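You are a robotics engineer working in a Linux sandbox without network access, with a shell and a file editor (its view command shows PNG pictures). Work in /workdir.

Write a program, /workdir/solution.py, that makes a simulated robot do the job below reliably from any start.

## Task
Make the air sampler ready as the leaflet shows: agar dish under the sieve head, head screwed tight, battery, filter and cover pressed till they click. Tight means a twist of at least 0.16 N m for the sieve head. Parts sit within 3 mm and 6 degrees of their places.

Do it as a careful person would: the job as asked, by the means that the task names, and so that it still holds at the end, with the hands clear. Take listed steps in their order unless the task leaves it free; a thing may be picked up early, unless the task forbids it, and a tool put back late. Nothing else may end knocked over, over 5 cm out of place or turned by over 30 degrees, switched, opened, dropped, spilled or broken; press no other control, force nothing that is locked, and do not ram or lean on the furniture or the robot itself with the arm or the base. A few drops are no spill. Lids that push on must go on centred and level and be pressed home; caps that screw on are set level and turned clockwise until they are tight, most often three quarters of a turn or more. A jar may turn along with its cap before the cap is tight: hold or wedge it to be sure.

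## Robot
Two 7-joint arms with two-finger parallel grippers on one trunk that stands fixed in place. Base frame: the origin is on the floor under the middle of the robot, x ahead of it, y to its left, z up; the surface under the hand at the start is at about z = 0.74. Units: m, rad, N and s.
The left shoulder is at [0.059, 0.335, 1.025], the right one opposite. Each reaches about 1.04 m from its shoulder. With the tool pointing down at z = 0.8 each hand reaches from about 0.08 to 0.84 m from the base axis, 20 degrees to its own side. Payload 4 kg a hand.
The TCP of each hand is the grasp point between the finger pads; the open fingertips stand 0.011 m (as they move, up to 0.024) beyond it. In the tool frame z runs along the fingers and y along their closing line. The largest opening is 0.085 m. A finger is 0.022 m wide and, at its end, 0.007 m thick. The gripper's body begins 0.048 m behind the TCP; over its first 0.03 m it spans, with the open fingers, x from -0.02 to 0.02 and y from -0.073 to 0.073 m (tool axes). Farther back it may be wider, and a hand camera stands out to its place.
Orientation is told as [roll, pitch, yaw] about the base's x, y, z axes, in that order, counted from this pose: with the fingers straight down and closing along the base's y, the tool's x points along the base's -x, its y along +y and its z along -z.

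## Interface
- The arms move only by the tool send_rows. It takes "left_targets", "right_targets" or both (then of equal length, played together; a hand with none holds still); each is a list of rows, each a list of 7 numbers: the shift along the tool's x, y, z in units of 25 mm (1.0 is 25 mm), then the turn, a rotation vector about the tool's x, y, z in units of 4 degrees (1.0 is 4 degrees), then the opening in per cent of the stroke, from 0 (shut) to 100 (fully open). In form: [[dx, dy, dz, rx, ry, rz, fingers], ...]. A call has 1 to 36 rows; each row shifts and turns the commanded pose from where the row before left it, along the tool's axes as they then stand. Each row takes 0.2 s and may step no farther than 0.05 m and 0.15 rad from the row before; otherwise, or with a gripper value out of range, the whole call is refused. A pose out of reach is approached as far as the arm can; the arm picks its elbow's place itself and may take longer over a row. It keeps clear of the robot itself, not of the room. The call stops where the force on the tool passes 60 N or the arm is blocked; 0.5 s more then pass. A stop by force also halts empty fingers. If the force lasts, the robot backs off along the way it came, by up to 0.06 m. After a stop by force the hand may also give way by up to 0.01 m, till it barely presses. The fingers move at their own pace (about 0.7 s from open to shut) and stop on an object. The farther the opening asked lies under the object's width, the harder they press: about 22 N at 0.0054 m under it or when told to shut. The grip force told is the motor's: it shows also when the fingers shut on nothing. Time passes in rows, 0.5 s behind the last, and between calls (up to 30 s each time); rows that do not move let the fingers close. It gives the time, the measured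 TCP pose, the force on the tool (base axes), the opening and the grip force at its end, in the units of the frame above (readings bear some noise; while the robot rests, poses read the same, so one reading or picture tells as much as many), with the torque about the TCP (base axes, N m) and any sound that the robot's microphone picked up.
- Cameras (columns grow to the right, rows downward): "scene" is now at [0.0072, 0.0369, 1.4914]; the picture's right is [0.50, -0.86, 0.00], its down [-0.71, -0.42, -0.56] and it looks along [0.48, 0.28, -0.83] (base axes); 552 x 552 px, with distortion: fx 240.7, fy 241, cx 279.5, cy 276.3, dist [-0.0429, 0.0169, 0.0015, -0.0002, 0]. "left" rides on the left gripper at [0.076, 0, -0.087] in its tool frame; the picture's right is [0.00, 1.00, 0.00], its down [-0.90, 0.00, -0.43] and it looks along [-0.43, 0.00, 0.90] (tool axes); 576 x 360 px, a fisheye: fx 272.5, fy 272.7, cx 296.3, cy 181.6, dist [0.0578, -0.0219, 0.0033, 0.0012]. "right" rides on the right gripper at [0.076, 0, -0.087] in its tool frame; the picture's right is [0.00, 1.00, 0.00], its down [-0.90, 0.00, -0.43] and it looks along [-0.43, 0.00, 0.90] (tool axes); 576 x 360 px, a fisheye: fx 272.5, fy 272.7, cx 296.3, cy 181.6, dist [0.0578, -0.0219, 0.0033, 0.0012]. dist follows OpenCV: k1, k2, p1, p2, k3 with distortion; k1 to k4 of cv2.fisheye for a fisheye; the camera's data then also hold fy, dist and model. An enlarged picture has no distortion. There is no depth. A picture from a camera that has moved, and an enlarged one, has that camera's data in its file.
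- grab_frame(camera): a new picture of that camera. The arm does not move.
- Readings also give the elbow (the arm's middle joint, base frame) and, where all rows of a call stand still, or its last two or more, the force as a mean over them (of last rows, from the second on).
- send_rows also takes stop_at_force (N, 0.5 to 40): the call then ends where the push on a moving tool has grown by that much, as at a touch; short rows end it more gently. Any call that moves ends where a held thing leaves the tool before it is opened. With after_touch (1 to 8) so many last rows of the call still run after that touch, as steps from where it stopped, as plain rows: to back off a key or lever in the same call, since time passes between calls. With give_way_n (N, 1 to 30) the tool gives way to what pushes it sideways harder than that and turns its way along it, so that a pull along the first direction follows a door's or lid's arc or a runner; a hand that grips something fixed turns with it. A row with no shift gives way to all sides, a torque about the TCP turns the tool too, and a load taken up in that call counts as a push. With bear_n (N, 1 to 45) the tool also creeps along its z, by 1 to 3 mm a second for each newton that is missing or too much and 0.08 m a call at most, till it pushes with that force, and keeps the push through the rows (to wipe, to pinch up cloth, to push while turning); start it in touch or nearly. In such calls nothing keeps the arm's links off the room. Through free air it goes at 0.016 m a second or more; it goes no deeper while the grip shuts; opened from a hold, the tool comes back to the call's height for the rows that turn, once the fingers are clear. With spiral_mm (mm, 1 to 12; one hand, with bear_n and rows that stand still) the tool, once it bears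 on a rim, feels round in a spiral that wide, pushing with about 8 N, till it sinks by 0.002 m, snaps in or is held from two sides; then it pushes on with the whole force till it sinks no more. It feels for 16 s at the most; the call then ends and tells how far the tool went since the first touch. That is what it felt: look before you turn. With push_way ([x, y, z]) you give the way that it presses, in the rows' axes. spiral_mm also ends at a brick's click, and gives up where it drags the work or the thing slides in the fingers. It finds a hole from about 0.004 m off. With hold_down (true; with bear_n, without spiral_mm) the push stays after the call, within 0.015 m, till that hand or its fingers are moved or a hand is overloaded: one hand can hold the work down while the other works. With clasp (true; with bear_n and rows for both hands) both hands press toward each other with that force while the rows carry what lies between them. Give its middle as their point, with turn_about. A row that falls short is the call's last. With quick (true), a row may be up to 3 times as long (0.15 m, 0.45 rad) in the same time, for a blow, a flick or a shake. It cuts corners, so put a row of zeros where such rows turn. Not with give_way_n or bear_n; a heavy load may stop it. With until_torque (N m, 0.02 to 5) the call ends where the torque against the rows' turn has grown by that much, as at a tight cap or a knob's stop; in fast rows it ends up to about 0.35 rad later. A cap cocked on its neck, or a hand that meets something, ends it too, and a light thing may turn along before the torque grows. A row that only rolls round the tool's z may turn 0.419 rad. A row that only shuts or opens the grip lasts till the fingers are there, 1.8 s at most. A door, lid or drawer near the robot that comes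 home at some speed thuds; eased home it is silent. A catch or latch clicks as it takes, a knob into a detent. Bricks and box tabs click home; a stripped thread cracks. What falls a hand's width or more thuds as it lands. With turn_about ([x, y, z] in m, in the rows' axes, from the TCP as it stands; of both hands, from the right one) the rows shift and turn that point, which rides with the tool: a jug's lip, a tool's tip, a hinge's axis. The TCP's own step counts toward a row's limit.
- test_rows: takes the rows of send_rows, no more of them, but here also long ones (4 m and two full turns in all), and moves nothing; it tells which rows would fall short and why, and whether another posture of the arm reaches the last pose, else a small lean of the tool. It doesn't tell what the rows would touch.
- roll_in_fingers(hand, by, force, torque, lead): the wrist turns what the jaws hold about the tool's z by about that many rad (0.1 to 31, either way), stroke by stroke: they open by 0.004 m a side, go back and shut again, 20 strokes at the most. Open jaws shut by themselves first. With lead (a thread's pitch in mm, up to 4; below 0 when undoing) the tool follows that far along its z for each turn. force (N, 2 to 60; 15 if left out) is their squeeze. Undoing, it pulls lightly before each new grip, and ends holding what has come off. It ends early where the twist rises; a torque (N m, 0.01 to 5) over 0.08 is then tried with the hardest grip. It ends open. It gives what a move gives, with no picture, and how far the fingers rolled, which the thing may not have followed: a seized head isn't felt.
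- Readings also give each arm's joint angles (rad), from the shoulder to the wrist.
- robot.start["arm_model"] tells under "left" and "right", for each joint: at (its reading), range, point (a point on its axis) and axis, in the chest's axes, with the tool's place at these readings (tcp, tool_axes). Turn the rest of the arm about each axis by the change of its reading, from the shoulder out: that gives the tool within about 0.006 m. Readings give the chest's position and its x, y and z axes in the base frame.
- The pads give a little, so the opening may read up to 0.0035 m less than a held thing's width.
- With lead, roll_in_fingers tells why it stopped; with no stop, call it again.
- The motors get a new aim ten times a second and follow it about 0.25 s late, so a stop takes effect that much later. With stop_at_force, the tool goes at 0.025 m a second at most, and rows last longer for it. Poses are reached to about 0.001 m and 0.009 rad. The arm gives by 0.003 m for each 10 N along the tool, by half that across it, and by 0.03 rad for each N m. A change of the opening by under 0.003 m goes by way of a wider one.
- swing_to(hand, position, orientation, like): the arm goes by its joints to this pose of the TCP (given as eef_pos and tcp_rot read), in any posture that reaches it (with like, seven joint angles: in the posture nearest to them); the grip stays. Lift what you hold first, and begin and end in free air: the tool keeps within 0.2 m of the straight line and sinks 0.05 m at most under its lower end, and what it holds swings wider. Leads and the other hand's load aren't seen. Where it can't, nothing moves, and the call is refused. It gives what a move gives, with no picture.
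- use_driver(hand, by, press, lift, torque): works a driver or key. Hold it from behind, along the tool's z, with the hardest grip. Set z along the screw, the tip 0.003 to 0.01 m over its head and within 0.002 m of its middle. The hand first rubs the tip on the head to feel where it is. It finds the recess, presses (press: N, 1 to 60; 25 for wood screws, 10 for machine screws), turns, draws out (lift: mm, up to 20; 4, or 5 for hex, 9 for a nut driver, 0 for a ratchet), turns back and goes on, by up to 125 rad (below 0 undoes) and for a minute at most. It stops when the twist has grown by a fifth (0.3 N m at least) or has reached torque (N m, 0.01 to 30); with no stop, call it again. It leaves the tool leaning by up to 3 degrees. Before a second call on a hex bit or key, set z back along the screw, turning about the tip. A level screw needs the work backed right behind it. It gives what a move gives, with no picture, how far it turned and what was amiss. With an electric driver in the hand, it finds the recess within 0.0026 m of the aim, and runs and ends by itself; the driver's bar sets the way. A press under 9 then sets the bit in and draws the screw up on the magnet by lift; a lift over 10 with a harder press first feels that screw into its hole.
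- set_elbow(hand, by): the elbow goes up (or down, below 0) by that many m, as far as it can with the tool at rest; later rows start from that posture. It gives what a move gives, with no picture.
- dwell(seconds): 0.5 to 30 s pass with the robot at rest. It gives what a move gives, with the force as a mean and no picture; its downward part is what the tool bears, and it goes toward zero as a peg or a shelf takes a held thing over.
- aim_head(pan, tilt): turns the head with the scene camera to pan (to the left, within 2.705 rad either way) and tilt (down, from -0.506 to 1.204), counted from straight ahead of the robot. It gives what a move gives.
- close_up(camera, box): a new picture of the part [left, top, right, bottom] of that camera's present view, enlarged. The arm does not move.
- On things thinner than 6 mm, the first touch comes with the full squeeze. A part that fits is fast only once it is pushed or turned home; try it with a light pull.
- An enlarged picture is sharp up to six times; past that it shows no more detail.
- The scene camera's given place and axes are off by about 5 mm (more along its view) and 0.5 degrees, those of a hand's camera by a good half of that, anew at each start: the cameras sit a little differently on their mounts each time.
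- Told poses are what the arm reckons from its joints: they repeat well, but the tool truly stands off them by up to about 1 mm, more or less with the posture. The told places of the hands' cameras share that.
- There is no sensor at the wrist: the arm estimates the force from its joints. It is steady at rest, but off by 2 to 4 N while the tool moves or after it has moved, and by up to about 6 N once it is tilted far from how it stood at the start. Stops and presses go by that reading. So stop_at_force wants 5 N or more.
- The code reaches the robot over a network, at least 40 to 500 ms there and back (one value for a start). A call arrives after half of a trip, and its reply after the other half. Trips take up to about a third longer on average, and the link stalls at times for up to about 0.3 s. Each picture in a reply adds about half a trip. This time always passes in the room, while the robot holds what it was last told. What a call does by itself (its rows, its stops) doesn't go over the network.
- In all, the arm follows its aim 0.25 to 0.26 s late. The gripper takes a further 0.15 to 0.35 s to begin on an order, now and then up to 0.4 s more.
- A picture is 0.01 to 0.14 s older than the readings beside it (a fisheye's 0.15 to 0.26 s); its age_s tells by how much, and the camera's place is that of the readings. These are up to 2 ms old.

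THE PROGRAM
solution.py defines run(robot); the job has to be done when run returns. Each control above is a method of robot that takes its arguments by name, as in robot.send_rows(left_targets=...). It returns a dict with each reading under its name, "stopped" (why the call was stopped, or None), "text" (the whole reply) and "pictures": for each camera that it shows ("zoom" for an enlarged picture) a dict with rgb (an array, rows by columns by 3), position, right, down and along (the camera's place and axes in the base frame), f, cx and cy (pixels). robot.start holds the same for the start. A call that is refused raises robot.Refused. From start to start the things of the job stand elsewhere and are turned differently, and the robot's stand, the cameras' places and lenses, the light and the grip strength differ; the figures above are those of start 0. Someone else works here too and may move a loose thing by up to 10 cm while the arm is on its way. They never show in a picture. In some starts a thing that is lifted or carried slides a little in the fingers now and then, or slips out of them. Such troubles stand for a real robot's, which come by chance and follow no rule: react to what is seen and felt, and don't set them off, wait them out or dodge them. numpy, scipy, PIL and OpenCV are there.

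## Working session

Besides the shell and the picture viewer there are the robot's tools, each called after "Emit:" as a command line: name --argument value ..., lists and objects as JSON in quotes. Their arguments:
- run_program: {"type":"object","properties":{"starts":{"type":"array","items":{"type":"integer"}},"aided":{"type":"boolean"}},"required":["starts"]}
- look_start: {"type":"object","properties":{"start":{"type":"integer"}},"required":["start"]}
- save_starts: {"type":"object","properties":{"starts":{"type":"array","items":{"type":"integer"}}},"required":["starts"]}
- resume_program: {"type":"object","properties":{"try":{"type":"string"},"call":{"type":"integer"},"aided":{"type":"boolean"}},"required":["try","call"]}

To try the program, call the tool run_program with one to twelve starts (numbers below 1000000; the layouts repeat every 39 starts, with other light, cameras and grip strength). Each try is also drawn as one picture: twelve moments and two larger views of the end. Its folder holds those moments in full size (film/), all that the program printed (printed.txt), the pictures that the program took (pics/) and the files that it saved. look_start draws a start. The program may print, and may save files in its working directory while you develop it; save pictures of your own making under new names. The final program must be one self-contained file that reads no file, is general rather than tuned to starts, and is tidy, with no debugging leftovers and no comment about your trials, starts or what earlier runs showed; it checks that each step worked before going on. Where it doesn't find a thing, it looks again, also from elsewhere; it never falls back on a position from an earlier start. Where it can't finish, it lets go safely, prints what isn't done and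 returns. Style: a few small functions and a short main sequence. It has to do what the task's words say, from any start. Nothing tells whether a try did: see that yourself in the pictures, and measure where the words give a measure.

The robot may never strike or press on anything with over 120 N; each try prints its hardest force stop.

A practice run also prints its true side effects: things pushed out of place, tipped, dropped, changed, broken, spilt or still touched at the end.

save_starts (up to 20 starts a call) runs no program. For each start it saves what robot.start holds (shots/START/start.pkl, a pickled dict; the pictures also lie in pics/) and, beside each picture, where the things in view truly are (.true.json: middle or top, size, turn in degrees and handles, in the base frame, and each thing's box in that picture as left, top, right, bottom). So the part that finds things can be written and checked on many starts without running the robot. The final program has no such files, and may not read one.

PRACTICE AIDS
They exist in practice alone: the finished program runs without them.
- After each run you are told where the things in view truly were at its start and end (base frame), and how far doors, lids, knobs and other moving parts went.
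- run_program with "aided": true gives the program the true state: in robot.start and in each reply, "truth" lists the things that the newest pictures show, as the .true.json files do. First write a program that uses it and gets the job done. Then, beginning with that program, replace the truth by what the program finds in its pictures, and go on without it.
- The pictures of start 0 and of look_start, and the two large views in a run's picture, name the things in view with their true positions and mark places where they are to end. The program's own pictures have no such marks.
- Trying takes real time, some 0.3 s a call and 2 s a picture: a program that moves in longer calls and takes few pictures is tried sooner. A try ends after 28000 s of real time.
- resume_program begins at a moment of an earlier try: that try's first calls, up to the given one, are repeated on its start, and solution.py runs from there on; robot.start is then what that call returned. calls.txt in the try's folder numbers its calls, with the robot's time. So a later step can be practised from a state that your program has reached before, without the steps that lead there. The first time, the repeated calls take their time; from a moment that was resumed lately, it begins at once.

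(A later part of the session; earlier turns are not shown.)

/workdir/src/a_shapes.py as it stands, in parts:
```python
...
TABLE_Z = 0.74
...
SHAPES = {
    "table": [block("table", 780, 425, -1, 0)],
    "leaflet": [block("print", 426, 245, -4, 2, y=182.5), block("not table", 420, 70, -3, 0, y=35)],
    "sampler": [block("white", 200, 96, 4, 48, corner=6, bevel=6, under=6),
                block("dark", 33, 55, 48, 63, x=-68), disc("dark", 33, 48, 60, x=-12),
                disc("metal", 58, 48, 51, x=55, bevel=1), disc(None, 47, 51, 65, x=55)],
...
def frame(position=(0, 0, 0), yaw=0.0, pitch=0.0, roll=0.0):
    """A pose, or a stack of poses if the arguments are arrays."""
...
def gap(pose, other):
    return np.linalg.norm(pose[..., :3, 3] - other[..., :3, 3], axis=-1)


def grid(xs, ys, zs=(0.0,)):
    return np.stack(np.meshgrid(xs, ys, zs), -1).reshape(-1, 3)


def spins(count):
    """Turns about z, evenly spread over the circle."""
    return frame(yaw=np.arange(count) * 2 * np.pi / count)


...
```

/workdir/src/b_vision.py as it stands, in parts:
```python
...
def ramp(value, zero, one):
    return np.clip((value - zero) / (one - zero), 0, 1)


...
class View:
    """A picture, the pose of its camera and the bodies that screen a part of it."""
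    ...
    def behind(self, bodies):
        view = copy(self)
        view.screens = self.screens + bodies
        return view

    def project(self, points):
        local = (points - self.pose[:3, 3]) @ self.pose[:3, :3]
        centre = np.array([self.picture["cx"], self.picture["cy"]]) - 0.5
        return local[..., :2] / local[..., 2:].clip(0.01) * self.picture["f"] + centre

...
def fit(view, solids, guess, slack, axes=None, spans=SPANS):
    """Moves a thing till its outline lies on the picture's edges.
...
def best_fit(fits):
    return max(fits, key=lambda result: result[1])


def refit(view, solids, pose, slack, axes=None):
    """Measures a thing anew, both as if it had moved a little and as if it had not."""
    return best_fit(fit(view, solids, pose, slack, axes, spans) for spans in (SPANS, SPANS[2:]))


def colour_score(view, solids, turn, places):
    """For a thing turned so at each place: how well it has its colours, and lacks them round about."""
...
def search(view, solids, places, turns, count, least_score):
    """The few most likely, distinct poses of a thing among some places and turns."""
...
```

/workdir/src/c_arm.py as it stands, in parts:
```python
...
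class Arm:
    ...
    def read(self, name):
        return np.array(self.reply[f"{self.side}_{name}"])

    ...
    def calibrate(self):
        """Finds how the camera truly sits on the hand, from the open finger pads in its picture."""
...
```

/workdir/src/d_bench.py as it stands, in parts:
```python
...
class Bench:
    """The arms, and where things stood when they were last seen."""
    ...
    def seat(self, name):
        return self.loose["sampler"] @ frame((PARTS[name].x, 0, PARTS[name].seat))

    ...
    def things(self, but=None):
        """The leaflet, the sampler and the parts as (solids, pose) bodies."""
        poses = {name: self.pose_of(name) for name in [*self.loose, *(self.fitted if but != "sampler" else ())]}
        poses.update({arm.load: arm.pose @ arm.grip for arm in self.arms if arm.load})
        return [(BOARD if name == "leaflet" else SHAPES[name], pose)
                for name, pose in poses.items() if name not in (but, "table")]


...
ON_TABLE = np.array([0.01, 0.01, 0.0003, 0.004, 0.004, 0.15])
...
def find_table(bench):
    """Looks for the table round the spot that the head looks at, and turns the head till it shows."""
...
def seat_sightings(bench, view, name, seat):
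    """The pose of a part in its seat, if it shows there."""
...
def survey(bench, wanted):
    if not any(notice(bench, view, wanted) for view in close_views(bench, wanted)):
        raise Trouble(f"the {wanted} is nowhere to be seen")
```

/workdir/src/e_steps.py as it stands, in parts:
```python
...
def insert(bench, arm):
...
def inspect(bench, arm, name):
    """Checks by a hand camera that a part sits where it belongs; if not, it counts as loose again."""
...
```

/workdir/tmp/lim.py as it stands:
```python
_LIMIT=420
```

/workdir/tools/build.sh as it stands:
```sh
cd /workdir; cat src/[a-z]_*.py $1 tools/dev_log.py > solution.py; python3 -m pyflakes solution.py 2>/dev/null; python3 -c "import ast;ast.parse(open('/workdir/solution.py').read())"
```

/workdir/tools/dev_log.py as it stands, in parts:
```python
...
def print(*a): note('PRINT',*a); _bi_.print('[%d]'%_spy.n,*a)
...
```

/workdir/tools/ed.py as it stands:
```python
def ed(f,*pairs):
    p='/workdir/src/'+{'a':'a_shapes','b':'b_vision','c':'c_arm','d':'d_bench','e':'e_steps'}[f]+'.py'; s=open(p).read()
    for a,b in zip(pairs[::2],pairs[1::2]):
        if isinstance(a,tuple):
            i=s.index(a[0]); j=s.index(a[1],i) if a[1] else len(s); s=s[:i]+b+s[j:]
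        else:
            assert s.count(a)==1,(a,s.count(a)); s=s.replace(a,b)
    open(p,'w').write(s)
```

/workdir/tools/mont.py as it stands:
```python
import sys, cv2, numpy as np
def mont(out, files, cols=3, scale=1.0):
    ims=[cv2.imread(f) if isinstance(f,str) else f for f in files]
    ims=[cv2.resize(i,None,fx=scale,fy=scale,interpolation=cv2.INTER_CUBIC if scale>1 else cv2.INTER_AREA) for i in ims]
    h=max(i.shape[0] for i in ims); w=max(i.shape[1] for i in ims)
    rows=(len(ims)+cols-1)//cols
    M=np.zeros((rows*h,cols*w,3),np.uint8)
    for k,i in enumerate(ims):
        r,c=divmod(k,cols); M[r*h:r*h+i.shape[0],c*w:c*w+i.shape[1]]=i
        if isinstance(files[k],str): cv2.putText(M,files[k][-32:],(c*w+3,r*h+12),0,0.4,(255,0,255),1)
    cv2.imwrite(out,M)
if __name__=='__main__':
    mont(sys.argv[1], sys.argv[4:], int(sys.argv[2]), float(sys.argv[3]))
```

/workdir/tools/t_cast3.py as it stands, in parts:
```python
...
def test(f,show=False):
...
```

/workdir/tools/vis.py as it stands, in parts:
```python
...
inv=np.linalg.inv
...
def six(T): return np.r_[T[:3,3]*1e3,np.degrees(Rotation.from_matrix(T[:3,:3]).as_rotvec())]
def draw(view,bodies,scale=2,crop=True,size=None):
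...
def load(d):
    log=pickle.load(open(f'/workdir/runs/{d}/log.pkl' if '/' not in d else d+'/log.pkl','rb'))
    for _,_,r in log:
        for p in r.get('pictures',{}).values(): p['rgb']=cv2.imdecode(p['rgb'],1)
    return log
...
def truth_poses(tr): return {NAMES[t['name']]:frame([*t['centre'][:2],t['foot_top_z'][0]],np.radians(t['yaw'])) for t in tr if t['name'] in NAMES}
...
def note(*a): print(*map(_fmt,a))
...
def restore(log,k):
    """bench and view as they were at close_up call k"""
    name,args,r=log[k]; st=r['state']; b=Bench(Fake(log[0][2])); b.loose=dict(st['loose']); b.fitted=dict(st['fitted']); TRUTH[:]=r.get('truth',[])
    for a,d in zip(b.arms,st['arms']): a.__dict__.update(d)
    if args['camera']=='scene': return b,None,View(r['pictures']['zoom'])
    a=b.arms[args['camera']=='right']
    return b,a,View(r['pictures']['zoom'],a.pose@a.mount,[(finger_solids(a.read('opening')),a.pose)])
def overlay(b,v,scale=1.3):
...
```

View /workdir/tmp/o.png

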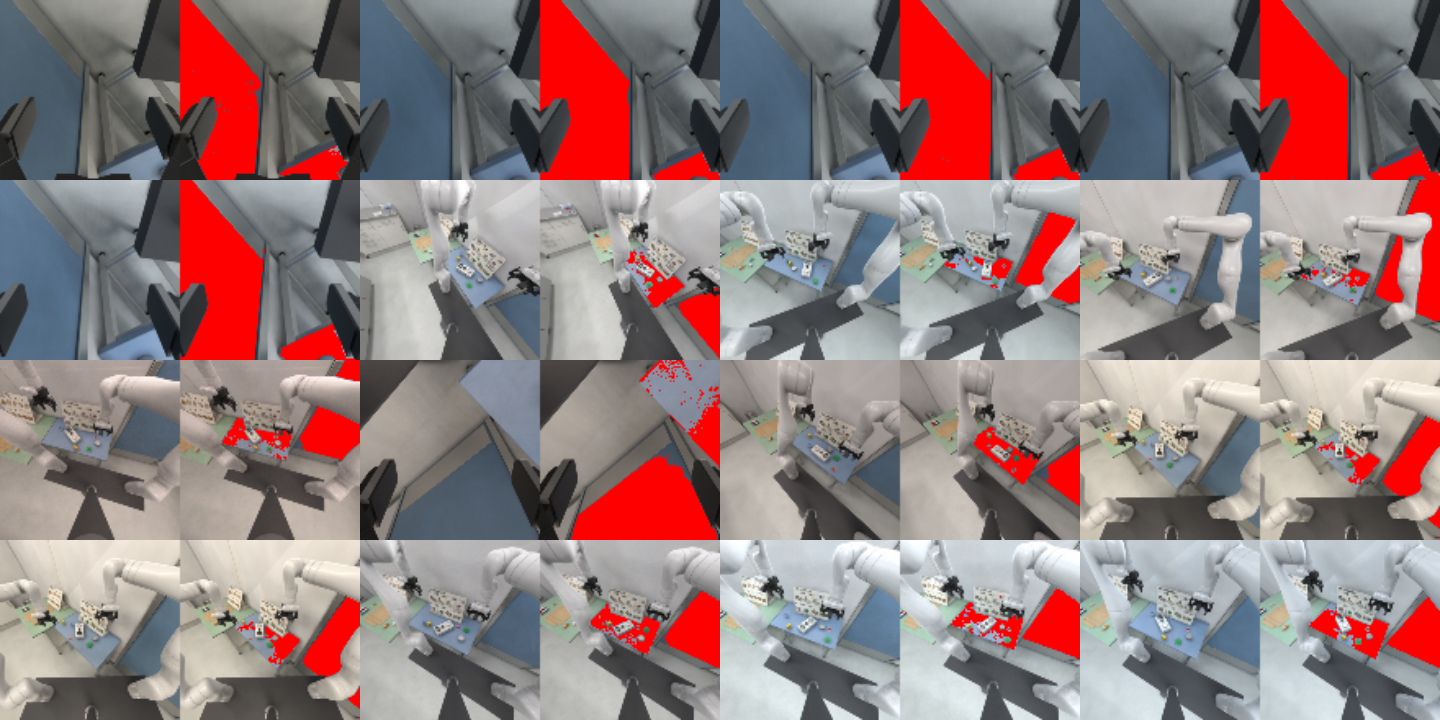

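```bash
cd /workdir/tools && cat > /tmp/v.py <<'E'
from t_cast3 import *
def mk2(p,w,q,k):
    def f(red,blue,light):
        b=np.where((blue-red<.55)&(np.abs(blue+red)<.13)&(light>80),blue-red,-1)
        t=b>=np.percentile(b,p)-w
        return t&(light>k*np.percentile(light[t],q))
    return f
for a in [(97,.16,90,.75),(97,.18,90,.75),(97,.18,95,.75),(97,.2,90,.78),(97,.18,90,.8),(96,.2,93,.75),(97,.22,90,.75)]:
    print(a); test(mk2(*a))
E
PYTHONPATH=.:$PYTHONPATH python3 /tmp/v.py; cat t_table.py
```

```text
(97, 0.16, 90, 0.75)
   left [0.003 0.009 0.016 0.071 0.246] [0.011 0.039 0.072 0.212 1.021]
   scene [0.002 0.006 0.007 0.011 0.012] [0.011 0.03  0.038 0.04  0.04 ]
   full [0.009 0.05  0.071 0.075 0.075] [0.089 0.261 0.308 0.339 0.341]
(97, 0.18, 90, 0.75)
   left [0.003 0.009 0.016 0.072 0.246] [0.011 0.039 0.072 0.242 1.021]
   scene [0.002 0.006 0.007 0.01  0.012] [0.011 0.03  0.038 0.04  0.04 ]
   full [0.009 0.048 0.071 0.075 0.075] [0.09  0.261 0.308 0.339 0.341]
(97, 0.18, 95, 0.75)
   left [0.003 0.009 0.016 0.053 0.197] [0.011 0.039 0.074 0.245 1.186]
   scene [0.002 0.006 0.007 0.01  0.012] [0.01  0.029 0.033 0.036 0.036]
   full [0.009 0.034 0.049 0.067 0.071] [0.08  0.239 0.273 0.295 0.302]
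(97, 0.2, 90, 0.78)
   left [0.003 0.009 0.015 0.068 0.245] [0.011 0.039 0.073 0.209 1.024]
   scene [0.002 0.005 0.007 0.01  0.012] [0.009 0.026 0.028 0.029 0.029]
   full [0.009 0.024 0.037 0.062 0.07 ] [0.08  0.189 0.244 0.257 0.261]
(97, 0.18, 90, 0.8)
   left [0.003 0.009 0.015 0.061 0.243] [0.011 0.041 0.073 0.202 1.024]
   scene [0.002 0.005 0.007 0.01  0.012] [0.008 0.019 0.025 0.027 0.028]
   full [0.008 0.018 0.029 0.06  0.071] [0.076 0.152 0.193 0.228 0.238]
(96, 0.2, 93, 0.75)
   left [0.003 0.009 0.016 0.068 0.198] [0.011 0.039 0.074 0.303 1.168]
   scene [0.002 0.005 0.007 0.01  0.012] [0.01  0.03  0.036 0.038 0.038]
   full [0.009 0.039 0.067 0.071 0.072] [0.087 0.254 0.289 0.32  0.327]
(97, 0.22, 90, 0.75)
   left [0.003 0.009 0.016 0.074 0.246] [0.011 0.039 0.073 0.297 1.021]
   scene [0.002 0.005 0.007 0.01  0.012] [0.011 0.03  0.038 0.04  0.04 ]
   full [0.009 0.04  0.071 0.075 0.075] [0.095 0.26  0.306 0.338 0.341]
from vis import *
import time
out={}
for s in range(20):
    st=pickle.load(open(f'/workdir/shots/{s}/start.pkl','rb')); t0=time.time()
    v=View(st['pictures']['scene'])
    gaze=v.pose[:3,3]+v.pose[:3,2]*(TABLE_Z-v.pose[2,3])/v.pose[2,2]
    r=search(v,SHAPES['table'],gaze+grid(*[np.arange(-.3,.31,.02)]*2),spins(72)[36:],2)
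    P,q=fit(v,SHAPES['table'],r[0][1],np.array([.03,.03,1e-4,1e-4,1e-4,.1]))
    T=start_truth(s); T['table']=P; out[s]=T
    info=[]
    for side in('left','right'):
        class R: start=st
        a=Arm(R,side); d=a.pose[:3,3]-a.shoulder
        info+= [np.array([np.hypot(*d[:2]),np.degrees(np.arctan2(d[1],d[0])),a.pose[2,3],.2125-(inv(P)@a.pose)[1,3],.2125-(inv(P)@frame(a.shoulder))[1,3]]), a.read('joint angles')[[2,6]]]
    print(s,six(P)[[0,1,5]].round(),round(q,2),six(inv(P)@frame(gaze))[:2].round(),*info,len(T))
pickle.dump(out,open('layouts.pkl','wb'))
```

```bash
cd /workdir && cp src/b_vision.py tmp/b_vision_old.py && python3 - <<'E'
import sys; sys.path.insert(0,'tools')
from ed import ed
ed('b',('''    """How much each pixel has each colour''','''    plain = ramp('''),'''    """How much each pixel has each colour; the table, the bluest bright area, tells the light's cast."""
    image = cv2.GaussianBlur(rgb, (0, 0), 0.8) + 8
    red, blue = (np.log(image[..., k] / image[..., 1]) for k in (0, 2))
    light = image.mean(2)
    blueness = np.where((blue - red < 0.55) & (np.abs(blue + red) < 0.13) & (light > 80), blue - red, -1)
    table = blueness >= np.percentile(blueness, 97) - 0.18
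    table &= light > 0.8 * np.percentile(light[table], 90)
    red, blue = red - np.median(red[table]) - 0.15, blue - np.median(blue[table]) + 0.18
    light = light / np.median(light[table])
''')
ed('d','''              "seated dish": (0.08, 0.33), "seated part": (0.18, 0.55)}
''','''              "seated battery": (0.3, 0.5), "seated filter": (0.1, 0.55), "seated dish": (0.08, 0.33),
              "seated head": (0, 0.45), "seated cover": (0.3, 0.5)}
''','CONVINCING["seated dish" if name == "dish" else "seated part"]','CONVINCING["seated " + name]')
E
cat tools/t_anew.py; cat > tools/t_cast4.py <<'E'
import sys; sys.path.insert(0,'tools')
import vis
from vis import *
import glob,os
from multiprocessing import Pool
new=vis.colour_maps; G=dict(vars(vis)); exec(open('tmp/b_vision_old.py').read(),G); old=G['colour_maps']
def one(d):
    log=load(d); out=[]
    for f in (old,new):
        vis.colour_maps=f; got=[]; vis.note=lambda *a:got.append(a)
        class R:
            start=log[0][2]
            def grab_frame(s,camera): return log[1][2]
            def aim_head(s,**k): pass
            def close_up(s,**k): return log[s.k][2]
        b=Bench(R())
        try: T=find_table(b); o=[got[-1][1],got[-1][2],*six(T)[[0,1,5]]]
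        except Trouble: o=[0]*5
        ks=[k for k in range(2,16) if log[k][0]=='close_up' and log[k][1]['camera']!='scene' and log[k][1]['box'][2]-log[k][1]['box'][0]<300]
        for k in ks:
            a=b.arms[log[k][1]['camera']=='right']; a.reply=log[k][2]['state']['arms'][a.side=='right']['reply']; b.robot.k=k; a.calibrate()
        out.append((o,[a.mount_support for a in b.arms],[a.mount for a in b.arms]))
    (o1,s1,m1),(o2,s2,m2)=out
    print(d,np.array(o1[:2]),np.array(o2[:2]),(np.array(o2)-o1)[2:].round(1),np.array(s1),np.array(s2),np.array([gap(inv(x),inv(y))*1e3 for x,y in zip(m1,m2)]),flush=True)
runs=[os.path.basename(x) for p in sys.argv[1:] for x in sorted(glob.glob(f'runs/{p}*'))]
with Pool(2) as P: P.map(one,runs)
E
time python3 tools/t_cast4.py 024 025 026
```

```text
import sys,time; sys.path.insert(0,'/workdir/tools')
import os,warnings; os.environ['OMP_NUM_THREADS']='1'; os.environ['OPENBLAS_NUM_THREADS']='1'; warnings.simplefilter('ignore')
import vis; from vis import *
from multiprocessing import Pool
cv2.setNumThreads(1); vis.note=lambda *a:None
names=sys.argv[1].split(',')
def job(d):
    log=load(d.replace('_','_start')); out=[]
    for k,(n,a,r) in enumerate(log):
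      if n!='close_up' or 'state' not in r or 'leaflet' not in r['state']['loose']: continue
      b,arm,v=restore(log,k); T={NAMES.get(t['name']):t for t in r.get('truth',[])}
      for name in names:
        if name in b.fitted or name in [x.load for x in b.arms]: continue
        w=v.behind(b.things(name)); p,su,_=find_anew(b,w,name,True)
        t=T.get(name); h=height_of(name)/2
        vis_=bool(t and w.shows(np.array(t['centre'])+np.array([[0,0,.0],[.015,0,0],[-.015,0,0],[0,.015,0],[0,-.015,0]])).all())
        if p is None: res='missed' if vis_ else None
        elif not t or np.linalg.norm(p[:3,3]+h*p[:3,2]-t['centre'])>(.008 if v.is_close else .025): res='FAR' if t else 'notruth'
        elif abs(np.degrees(np.arccos(p[2,2].clip(-1,1)))-t['tilt'])>15: res='TILT'
        else: res='ok'
        if res: out.append((name,res,f"{d}:{k}{a['camera'][0]}{'N' if a['box'][2]-a['box'][0]==250 else ''}"+('' if not t else f"t{t['tilt']}")+('v' if vis_ and su else '')+('(%.2f)'%su if su else '')))
    return out
R=sum(Pool(2).map(job,sys.argv[2:],1),[])
for name in names:
    for res in ('ok','missed','FAR','notruth','TILT'):
        Q=[r[2] for r in R if r[:2]==(name,res)]
        if Q: print(name,res,len(Q),*(Q[:25] if res!='ok' else ''))
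024_start39 [0.6  0.46] [0.64 0.5 ] [-0.4  0.1  0.1] [0.92 0.94] [0.92 0.94] [0.   0.06]
024_start45 [0.77 0.67] [0.76 0.67] [-0.3  0.3  0. ] [0.87 0.96] [0.87 0.96] [0.02 0.01]
024_start41 [0.69 0.68] [0.69 0.68] [-3.5 -0.4 -0.6] [0.86 0.88] [0.86 0.88] [0. 0.]
024_start47 [0.77 0.55] [0.77 0.54] [-0.1 -0.2 -0. ] [0.94 0.93] [0.94 0.93] [0.03 0.09]
024_start42 [0.6  0.72] [0.63 0.66] [-2.6 -0.9 -0.8] [0.97 0.96] [0.97 0.96] [0. 0.]
024_start48 [0.75 0.83] [0.75 0.85] [-2.1  1.6 -0.6] [0.97 0.92] [0.97 0.92] [0.04 0.  ]
024_start43 [0.66 0.88] [0.68 0.8 ] [-2.5  2.3 -0.7] [0.95 0.93] [0.95 0.93] [0.08 0.02]
024_start49 [0.7  0.54] [0.7  0.56] [-0.2  0.   0. ] [0.96 0.91] [0.96 0.91] [0.02 0.01]
024_start44 [0.74 0.64] [0.76 0.63] [-0.3  0.   0. ] [0.96 0.9 ] [0.96 0.9 ] [0.01 0.04]
024_start50 [0.76 0.48] [0.76 0.49] [-0.  -0.1 -0. ] [0.87 0.93] [0.87 0.93] [0.02 0.03]
025_start53 [0.72 0.56] [0.72 0.52] [-1.3  0.1  0.3] [0.91 0.91] [0.91 0.91] [0.01 0.04]
024_start51 [0.73 0.74] [0.71 0.74] [-0.5  0.4 -0. ] [0.95 0.88] [0.95 0.88] [0.   0.03]
024_start52 [0 0] [0.74 0.77] [ 617.9   37.7 -135.4] [0.95 0.91] [0.95 0.91] [0.02 0.02]
025_start54 [0.63 0.75] [0.64 0.73] [ 0.2 -0.2  0. ] [0.88 0.96] [0.88 0.96] [0.03 0.  ]
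025_start45 [0.77 0.67] [0.76 0.68] [-0.3  0.3  0. ] [0.87 0.97] [0.87 0.97] [0.02 0.01]
025_start55 [0.65 0.59] [0.67 0.5 ] [-3.9  2.1 -0.6] [0.94 0.92] [0.94 0.92] [0.03 0.01]
025_start48 [0.75 0.83] [0.75 0.85] [-2.1  1.6 -0.6] [0.97 0.92] [0.97 0.92] [0.03 0.01]
025_start57 [0.63 0.45] [0.67 0.78] [74.6 -0.  -0.5] [0.96 0.87] [0.96 0.87] [0.   0.05]
025_start49 [0.7  0.54] [0.7  0.56] [-0.2  0.   0. ] [0.98 0.91] [0.97 0.91] [0.01 0.02]
025_start58 [0.78 0.73] [0.79 0.7 ] [-1.1 -0.7  0. ] [0.95 0.94] [0.95 0.94] [0.04 0.  ]
025_start79 [0.65 0.59] [0.67 0.61] [-0.6  0.1  0.1] [0.94 0.9 ] [0.94 0.9 ] [0. 0.]
026_start80 [0.66 0.62] [0.67 0.61] [-0.3 -0.2  0. ] [0.87 0.99] [0.87 0.99] [0.09 0.02]
025_start84 [0.71 0.73] [0.71 0.74] [-0.1 -0.1 -0. ] [0.95 0.99] [0.95 0.99] [0.01 0.  ]
026_start81 [0.63 0.71] [0.71 0.6 ] [-6.2 -0.2  0.1] [0.93 0.97] [0.93 0.97] [0.01 0.03]
025_start87 [0.73 0.81] [0.74 0.81] [-0.2 -0.1 -0. ] [0.93 0.83] [0.93 0.83] [0.03 0.01]
026_start82 [0.7  0.71] [0.71 0.67] [-0.   0.1  0. ] [1.   0.91] [1.   0.91] [0. 0.]
025_start88 [0.64 0.78] [0.74 0.64] [-5.4 -5.   0. ] [0.98 0.86] [0.98 0.86] [0.   0.01]
026_start83 [0.67 0.59] [0.67 0.62] [-0.6  1.   0. ] [0.88 0.89] [0.88 0.88] [0.01 0.01]
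026_start54 [0.63 0.75] [0.64 0.73] [ 0.2 -0.1  0. ] [0.88 0.96] [0.88 0.96] [0.01 0.02]
026_start85 [0.69 0.78] [0.71 0.78] [-0.5  0.2 -0.1] [0.92 0.96] [0.92 0.96] [0.03 0.02]
026_start86 [0.73 0.8 ] [0.73 0.8 ] [ 0.1 -0.1  0. ] [0.97 0.96] [0.97 0.96] [0. 0.]
026_start93 [0.71 0.58] [0.73 0.5 ] [-1.7  2.9  0.6] [0.93 0.99] [0.93 0.99] [0.   0.02]
026_start89 [0.68 0.54] [0.67 0.53] [-0.  -0.1 -0. ] [0.92 0.99] [0.92 0.99] [0.   0.03]
026_start90 [0.7  0.76] [0 0] [-465.5 -312.5   90.1] [0.91 0.88] [0.92 0.88] [0.01 0.02]
026_start91 [0.78 0.81] [0.78 0.81] [-0.4  0.4  0. ] [0.88 0.95] [0.88 0.95] [0.02 0.01]
026_start92 [0.75 0.66] [0.77 0.67] [-0.7  0.5  0.1] [0.97 0.89] [0.97 0.89] [0.01 0.03]
real	4m0.284s
user	7m11.176s
sys	0m1.847s
```

```bash
cd /workdir/tools && cat > /tmp/v.py <<'E'
from vis import *
ims=[]
for d in ('026_start90','024_start39','024_start50','026_start93'):
    log=load(d); view=View(log[1][2]['pictures']['scene'])
    spot = view.pose[:3, 3] + view.pose[:3, 2] * (TABLE_Z - view.pose[2, 3]) / view.pose[2, 2]
    places = spot + grid(*[np.arange(-0.36, 0.37, 0.02)] * 2); P=[]
    for score, guess in search(view, SHAPES["table"], places, spins(72)[36:], 4, 0.35):
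        pose, support = fit(view, SHAPES["table"], guess, ON_TABLE * [3, 3, 0, 0, 0, 1]); print(d,score,support,six(guess)[[0,1,5]],six(pose)[[0,1,5]],refit(view, SHAPES["table"], guess, ON_TABLE * [3, 3, 0, 0, 0, 1])[1]); P.append(pose)
    ims.append(np.vstack([draw(view,[(SHAPES['table'],P[0])],1.5,False)[200:600,220:620],cv2.resize((np.dstack([view.maps['table']]*3)*255).astype(np.uint8),None,fx=1.5,fy=1.5)[200:600,220:620]]))
cv2.imwrite('/workdir/tmp/o.png',np.hstack(ims))
E
PYTHONPATH=.:$PYTHONPATH python3 /tmp/v.py
```

```text
026_start90 0.7335993548059768 0.40609137055837563 [421.14 326.12 -95.  ] [425.15 308.65 -92.6 ] 0.4263959390862944
026_start90 0.5301775185779186 0.16990291262135923 [ 481.14 -113.88  -60.  ] [ 483.56 -112.17  -62.09] 0.16990291262135923
026_start90 0.5277373191552464 0.20095693779904306 [341.14 326.12 -75.  ] [344.93 316.1  -77.38] 0.20095693779904306
026_start90 0.48210052887761856 0.14646464646464646 [541.14 -73.88 -60.  ] [532.15 -73.14 -62.08] 0.17258883248730963
024_start39 0.6387454579957713 0.5 [437.99 336.15 -90.  ] [445.09 364.38 -89.46] 0.5
024_start39 0.5543633886138909 0.288 [437.99 236.15 -90.  ] [446.48 229.42 -89.51] 0.288
024_start39 0.49874580683005576 0.196 [397.99 176.15 -75.  ] [405.65 167.41 -74.22] 0.196
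024_start39 0.47498498574853976 0.24066390041493776 [ 357.99  356.15 -105.  ] [ 364.07  367.34 -102.54] 0.2612244897959184
024_start50 0.7579246804015565 0.4939759036144578 [395.46 372.06 -90.  ] [411.59 365.69 -90.05] 0.4939759036144578
024_start50 0.5691089170313826 0.18141592920353983 [395.46  32.06 -60.  ] [395.44  32.52 -59.97] 0.18141592920353983
024_start50 0.5199710045643199 0.26 [335.46 332.06 -75.  ] [335.93 329.51 -75.93] 0.268
024_start50 0.5123430317107724 0.23204419889502761 [455.46 -67.94 -70.  ] [451.48 -70.18 -70.77] 0.23204419889502761
026_start93 0.7333358345428886 0.4955357142857143 [ 653.22  -64.05 -135.  ] [ 645.66  -56.99 -134.89] 0.5044642857142857
026_start93 0.6191563385609814 0.29004329004329005 [ 593.22  -24.05 -125.  ] [ 615.48  -42.59 -128.41] 0.29004329004329005
026_start93 0.5378888404975453 0.21810699588477367 [ 553.22  -84.05 -120.  ] [ 554.36  -68.63 -118.93] 0.21810699588477367
026_start93 0.505986588423697 0.188 [ 453.22 -304.05 -110.  ] [ 453.86 -317.11 -107.96] 0.196
```

View /workdir/tmp/o.png

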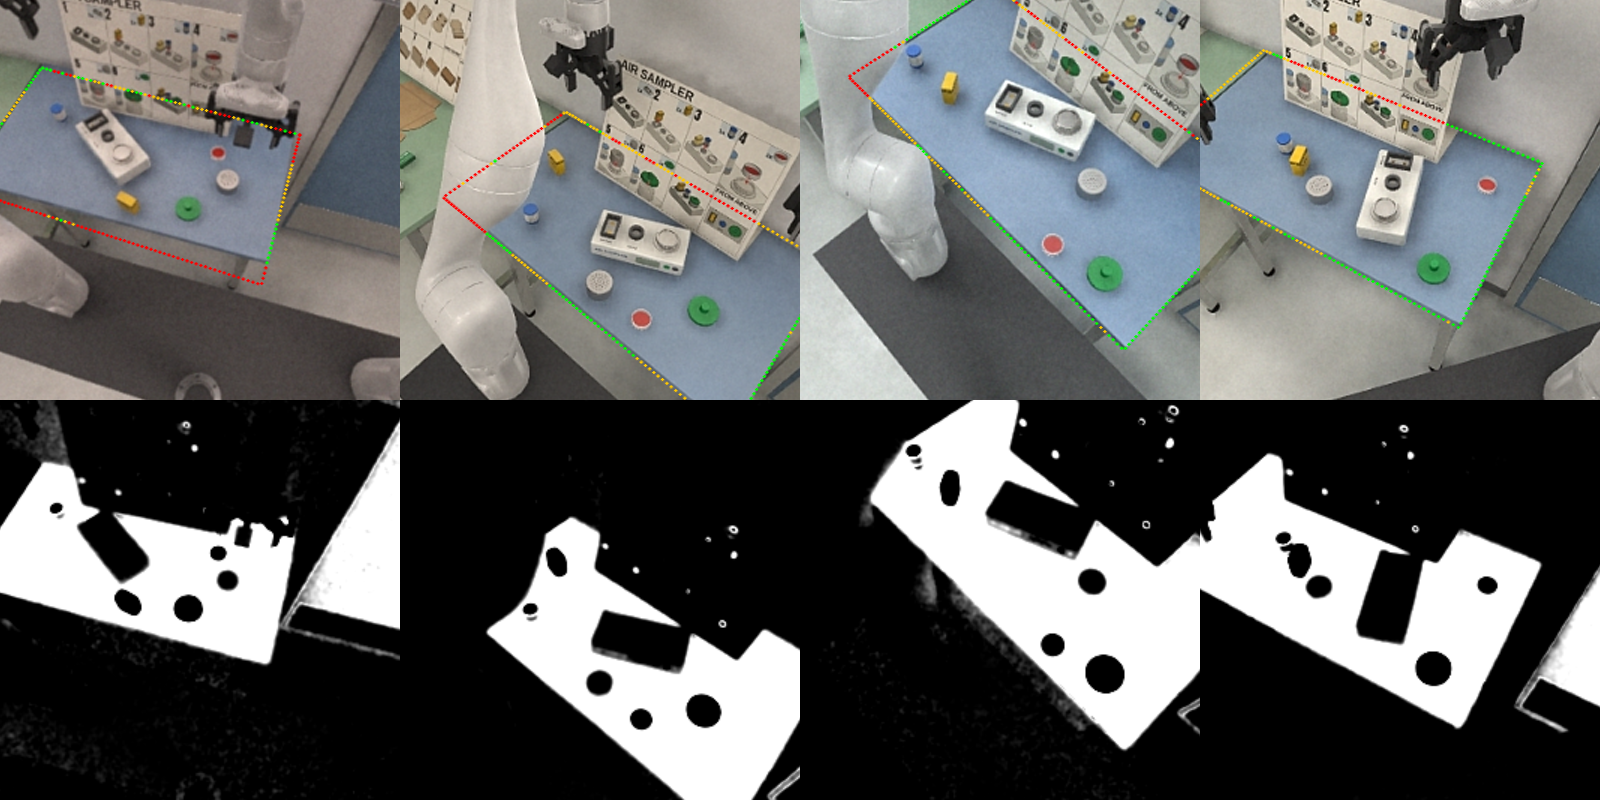

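```bash
cd /workdir && python3 - <<'E'
import sys; sys.path.insert(0,'tools')
from ed import ed
ed('d','''        for score, guess in search(view, SHAPES["table"], places, spins(72)[36:], 1, 0.35):
            pose, support = fit(view, SHAPES["table"], guess, ON_TABLE * [3, 3, 0, 0, 0, 1])
            note("table", score, support, pose)
''','''        for _, rough in search(view, SHAPES["table"], places, spins(72)[36:], 1, 0.35):
            pose, support = best_fit(fit(view, SHAPES["table"], guess, ON_TABLE * [3, 3, 0, 0, 0, 1])
                                     for guess in rough @ frame(grid([-0.03, 0, 0.03], [0, 0.035, 0.07])))
            note("table", support, pose)
''')
E
cat > tools/t_table2.py <<'E'
import sys; sys.path.insert(0,'tools')
import vis
from vis import *
import glob,os
from multiprocessing import Pool
def one(d):
    if isinstance(d,int): s=d; st=pickle.load(open(f'/workdir/shots/{s}/start.pkl','rb')); rep=st
    else:
        log=pickle.load(open(f'runs/{d}/log.pkl','rb'))[:2]; s=int(d.split('start')[1])
        for _,_,r in log:
            for p in r.get('pictures',{}).values(): p['rgb']=cv2.imdecode(p['rgb'],1)
        st=log[0][2]; rep=log[1][2]
    got=[]; vis.note=lambda *a:got.append(a)
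    class R:
        start=st
        def grab_frame(s,camera): return rep
        def aim_head(s,**k): raise Trouble
    try: find_table(Bench(R()))
    except Trouble: pass
    return s%39,(round(got[-1][1],2),*six(got[-1][2])[[0,1,5]].round().astype(int)) if got else None
runs={x.split('start')[1]:os.path.basename(x) for p in sys.argv[1:] for x in sorted(glob.glob(f'runs/{p}*'))}
with Pool(2) as P: R=P.map(one,[*range(20),*runs.values()])
for l in range(39):
    Q=[' '.join(map(str,r[1])) if r[1] else 'NONE' for r in R if r[0]==l]
    if Q: print(l,' | '.join(Q))
E
time python3 tools/t_table2.py 021_start4 021_start5 024 025 026
```

```text
0 0.64 468 367 -91 | 0.5 445 364 -89
1 0.64 416 418 -90 | 0.58 415 408 -91 | 0.61 407 424 -90
2 0.7 455 361 -91 | 0.68 464 358 -91 | 0.62 458 365 -91
3 0.72 409 352 -90 | 0.69 420 356 -92 | 0.68 408 360 -90
4 0.84 697 -27 -136 | 0.81 692 -39 -136 | 0.68 689 -48 -135
5 0.68 503 313 -91 | 0.73 511 318 -89 | 0.65 506 310 -91
6 0.71 639 -60 -135 | 0.69 640 -66 -135 | 0.74 662 -70 -135
7 0.76 651 -143 -135 | 0.55 655 -140 -135 | 0.78 655 -136 -136
8 0.69 651 -72 -135 | 0.8 652 -72 -135 | 0.8 661 -67 -135
9 0.77 657 73 -135 | 0.85 648 75 -135 | 0.82 644 69 -135
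10 0.86 617 40 -136 | 0.57 624 45 -135 | 0.78 613 42 -135
11 0.53 403 362 -90 | 0.51 412 366 -90 | 0.55 400 351 -90
12 0.68 447 318 -90 | 0.74 464 302 -91 | 0.67 460 312 -91
13 0.63 618 29 -135 | 0.77 618 38 -135 | 0.82 619 40 -135
14 0.65 399 316 -91 | 0.61 416 315 -91 | 0.68 414 303 -91
15 0.68 651 -70 -135 | 0.75 663 -76 -135 | 0.59 647 -60 -135
16 0.69 654 -74 -135 | 0.58 655 -61 -135
17 0.74 614 -25 -135 | 0.68 604 -37 -135
18 0.82 522 307 -89 | 0.8 522 312 -90
19 0.74 616 32 -136 | 0.75 613 27 -136
real	0m8.240s
user	0m15.448s
sys	0m0.638s
```

```bash
cd /workdir && time python3 tools/t_anew.py head,dish 026_80 026_90 024_52 026_85 | cut -c1-600
```

```text
head ok 24
head missed 30 026_80:19lt0 026_80:32lNt0 026_80:37lNt0 026_80:64lNt0 026_80:71lNt0 026_80:152lt0 026_80:153lt0 026_80:155lt0 026_80:158lt0 026_80:161st0 026_80:165lt0 026_80:169lt0 026_80:177st0 026_80:181lt0 026_80:185lt0 026_80:193st0 026_80:197lt0 026_80:201lt0 026_80:209st0 026_80:213lt0 026_80:217lt0 026_80:225st0 026_80:229lt0 026_80:233lt0 026_80:241st0
head TILT 1 024_52:28lt0v(0.64)
dish ok 23
dish missed 25 026_80:19lt0 026_80:46lt0 026_80:158lt0 026_80:161st0 026_80:165lt0 026_80:169lt0 026_80:177st0 026_80:181lt0 026_80:185lt0 026_80:193st0 026_80:197lt0 026_80:201lt0 026_80:209st0 026_80:213lt0 026_80:217lt0 026_80:225st0 026_80:229lt0 026_80:233lt0 026_80:241st0 026_80:245lt0 026_80:249lt0 026_90:19lt0 026_90:39lt0 026_90:56lt0 024_52:28lt0
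real	1m40.194s
user	3m6.032s
sys	0m2.739s
```

```bash
cd /workdir && python3 - <<'E'
import sys; sys.path.insert(0,'tools')
from ed import ed
ed('e','''    if "dish" in bench.fitted and "head" not in bench.fitted:
        inspect(bench, None, "dish")
''','''    if "dish" in bench.fitted and "head" not in bench.fitted:
        recheck_dish(bench)
''','''def assemble(bench):''','''def recheck_dish(bench):
    """Makes sure that a mishap with the head has left the dish in its seat, unless the head hides it."""
    if "head" not in bench.loose:
        survey(bench, "head")
    if gap(bench.loose["head"], bench.seat("head")) > 0.02:
        inspect(bench, None, "dish")


def assemble(bench):''')
E
cat > /tmp/v.py <<'E'
import sys; sys.path.insert(0,'/workdir/tools')
from vis import *
ims=[]
for d,k,names in [('026_start80',19,('head','dish')),('026_start80',46,('dish',)),('026_start80',37,('head',)),('026_start90',19,('dish',)),('026_start90',56,('dish',)),('024_start52',28,('head','dish'))]:
    log=load(d); b,a,v=restore(log,k); ims.append(overlay(b,v,.9)); T=truth_poses(log[k][2]['truth'])
    for n in names:
        w=v.behind(b.things(n)); print(d,k,n,'true score',colour_score(w,SHAPES[n],frame(),T[n][None,:3,3]),'support',refit(w,SHAPES[n],T[n],ON_TABLE)[1],v.project(T[n][:3,3]))
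cv2.imwrite('/workdir/tmp/o.png',np.vstack([np.hstack(ims[:3]),np.hstack(ims[3:])]))
E
python3 /tmp/v.py
```

```text
026_start80 19 head true score [0.86] support 0.42424242424242425 [263.06 393.25]
026_start80 19 dish true score [0.32] support 0.2777777777777778 [185.69 378.67]
026_start80 46 dish true score [0.56] support 0.5 [279.45 408.75]
026_start80 37 head true score [0.73] support 0.552 [343.86 389.97]
026_start90 19 dish true score [0.91] support 0.46153846153846156 [233.48 446.41]
026_start90 56 dish true score [0.72] support 0.2926829268292683 [372.24 441.55]
024_start52 28 head true score [0.79] support 0.38666666666666666 [272.03 345.34]
024_start52 28 dish true score [0.69] support 0.5 [175.77 391.93]
```

View /workdir/tmp/o.png

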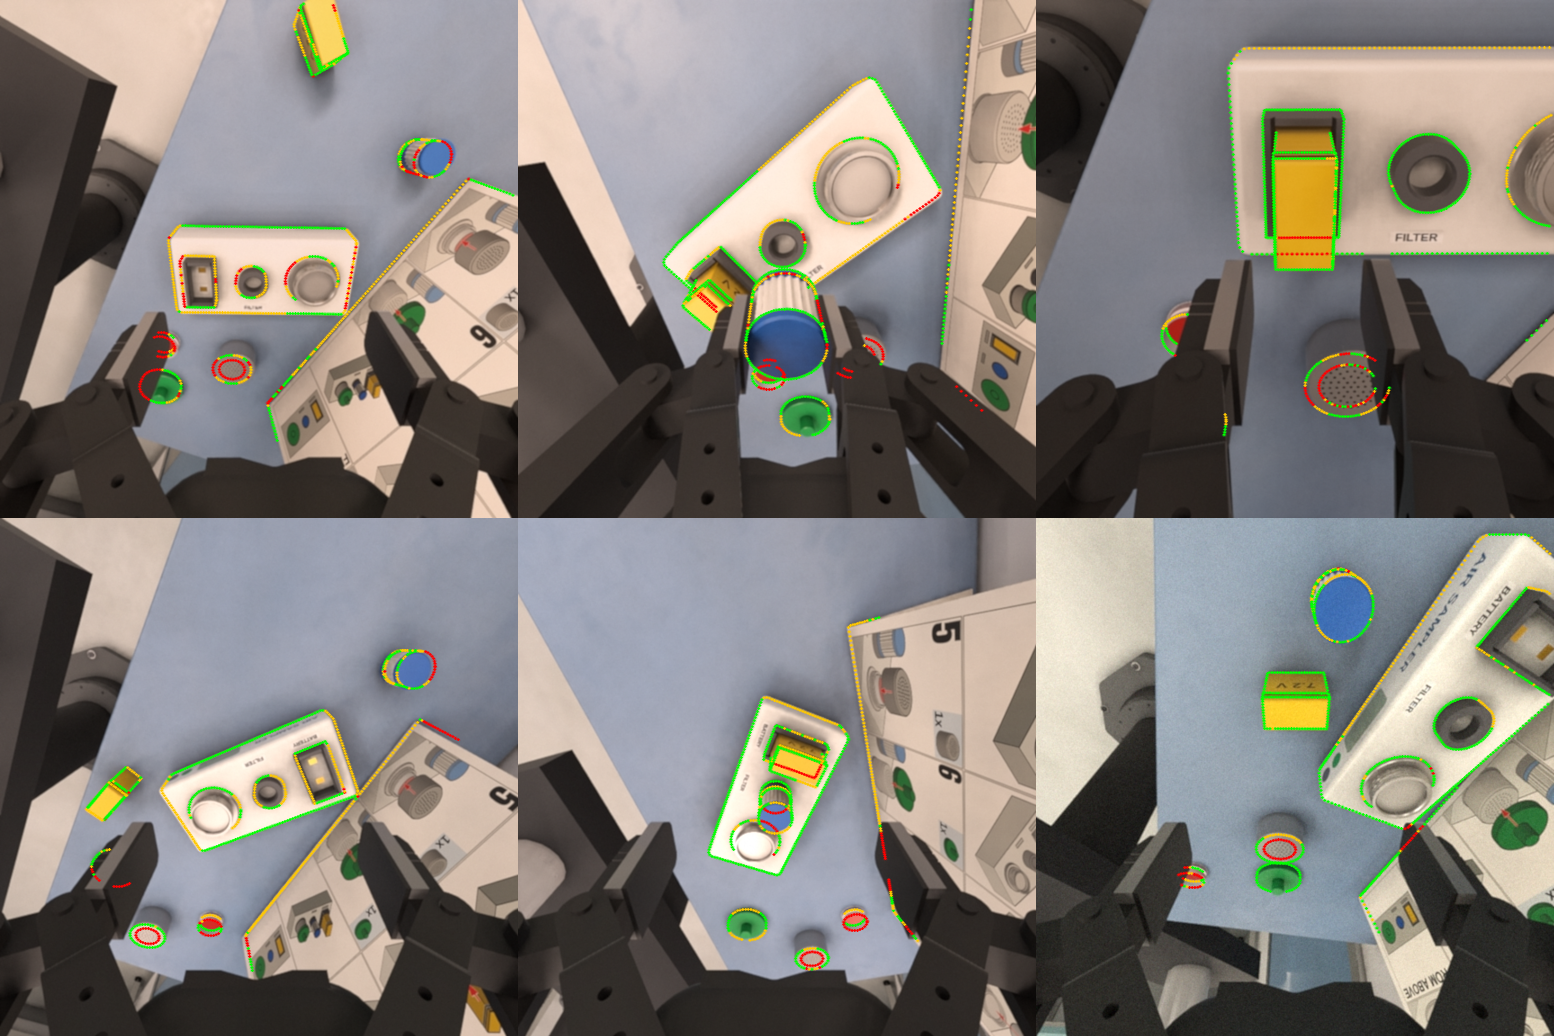

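```bash
cd /workdir && cat > tools/final.py <<'E'
import glob,re,ast
s=''.join(open(f).read() for f in sorted(glob.glob('/workdir/src/[a-z]_*.py')))
s=''.join(l for l in s.splitlines(True) if not re.match(r'\s*(if [^:]*: )?note\(',l))
t=ast.parse(s)
assert not re.search(r'\b(note|miss)\(',s)
names=[n.id for n in ast.walk(t) if isinstance(n,ast.Name) and isinstance(n.ctx,ast.Load)]+[n.attr for n in ast.walk(t) if isinstance(n,ast.Attribute)]
for n in ast.walk(t):
    if isinstance(n,(ast.FunctionDef,ast.ClassDef)) and n.name not in names and not n.name.startswith('__'): print('unused',n.name)
    if isinstance(n,ast.FunctionDef):
        loads={m.id for m in ast.walk(n) if isinstance(m,ast.Name) and isinstance(m.ctx,ast.Load)}
        for m in ast.walk(n):
            if isinstance(m,ast.Name) and isinstance(m.ctx,ast.Store) and m.id not in loads and m.id!='_': print('unused local',n.name,m.id)
        for a in n.args.args:
            if a.arg not in loads: print('unused arg',n.name,a.arg)
for n in t.body:
    if isinstance(n,ast.Assign):
        for m in ast.walk(n.targets[0]):
            if isinstance(m,ast.Name) and m.id not in names: print('unused',m.id)
open('/workdir/solution.py','w').write(s)
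print(len(s.splitlines()),'lines; longest',max(map(len,s.splitlines())))
E
python3 tools/final.py; python3 -c "import solution"; awk 'length>116' solution.py
```

```text
unused arg seat_sightings bench
unused run
1294 lines; longest 120
        if all(gap(pose, other) > 0.012 + 0.15 * main.half_x or turn_between(pose, other) > 0.6 for _, other in best):
        return SHAPES[look] + [solid._replace(x=seat[0, 3], low=solid.low + seat[2, 3], high=solid.high + seat[2, 3])
            other = max((fit(view, solids, guess, slack, tool) for guess in tool @ changes @ arm.grip), key=borne_out)
            tool = frame(height_of(name) * UP, pitch=lean) @ TOOL_DOWN @ frame((0.01 * np.sign(lean), 0, -fingertip(0)))
```

```bash
cd /workdir && python3 - <<'E'
import sys; sys.path.insert(0,'tools')
from ed import ed
ed('d','def seat_sightings(bench, view,','def seat_sightings(view,','seen += seat_sightings(bench, view,','seen += seat_sightings(view,')
ed('e','seat_sightings(bench, view.behind','seat_sightings(view.behind')
E
sh tools/build.sh tmp/lim.py; rm -rf runs/00[1-9]* runs/010*; df -h . | tail -1
```

```text
/dev/vda        252G  5.5G   76G   7% /
```

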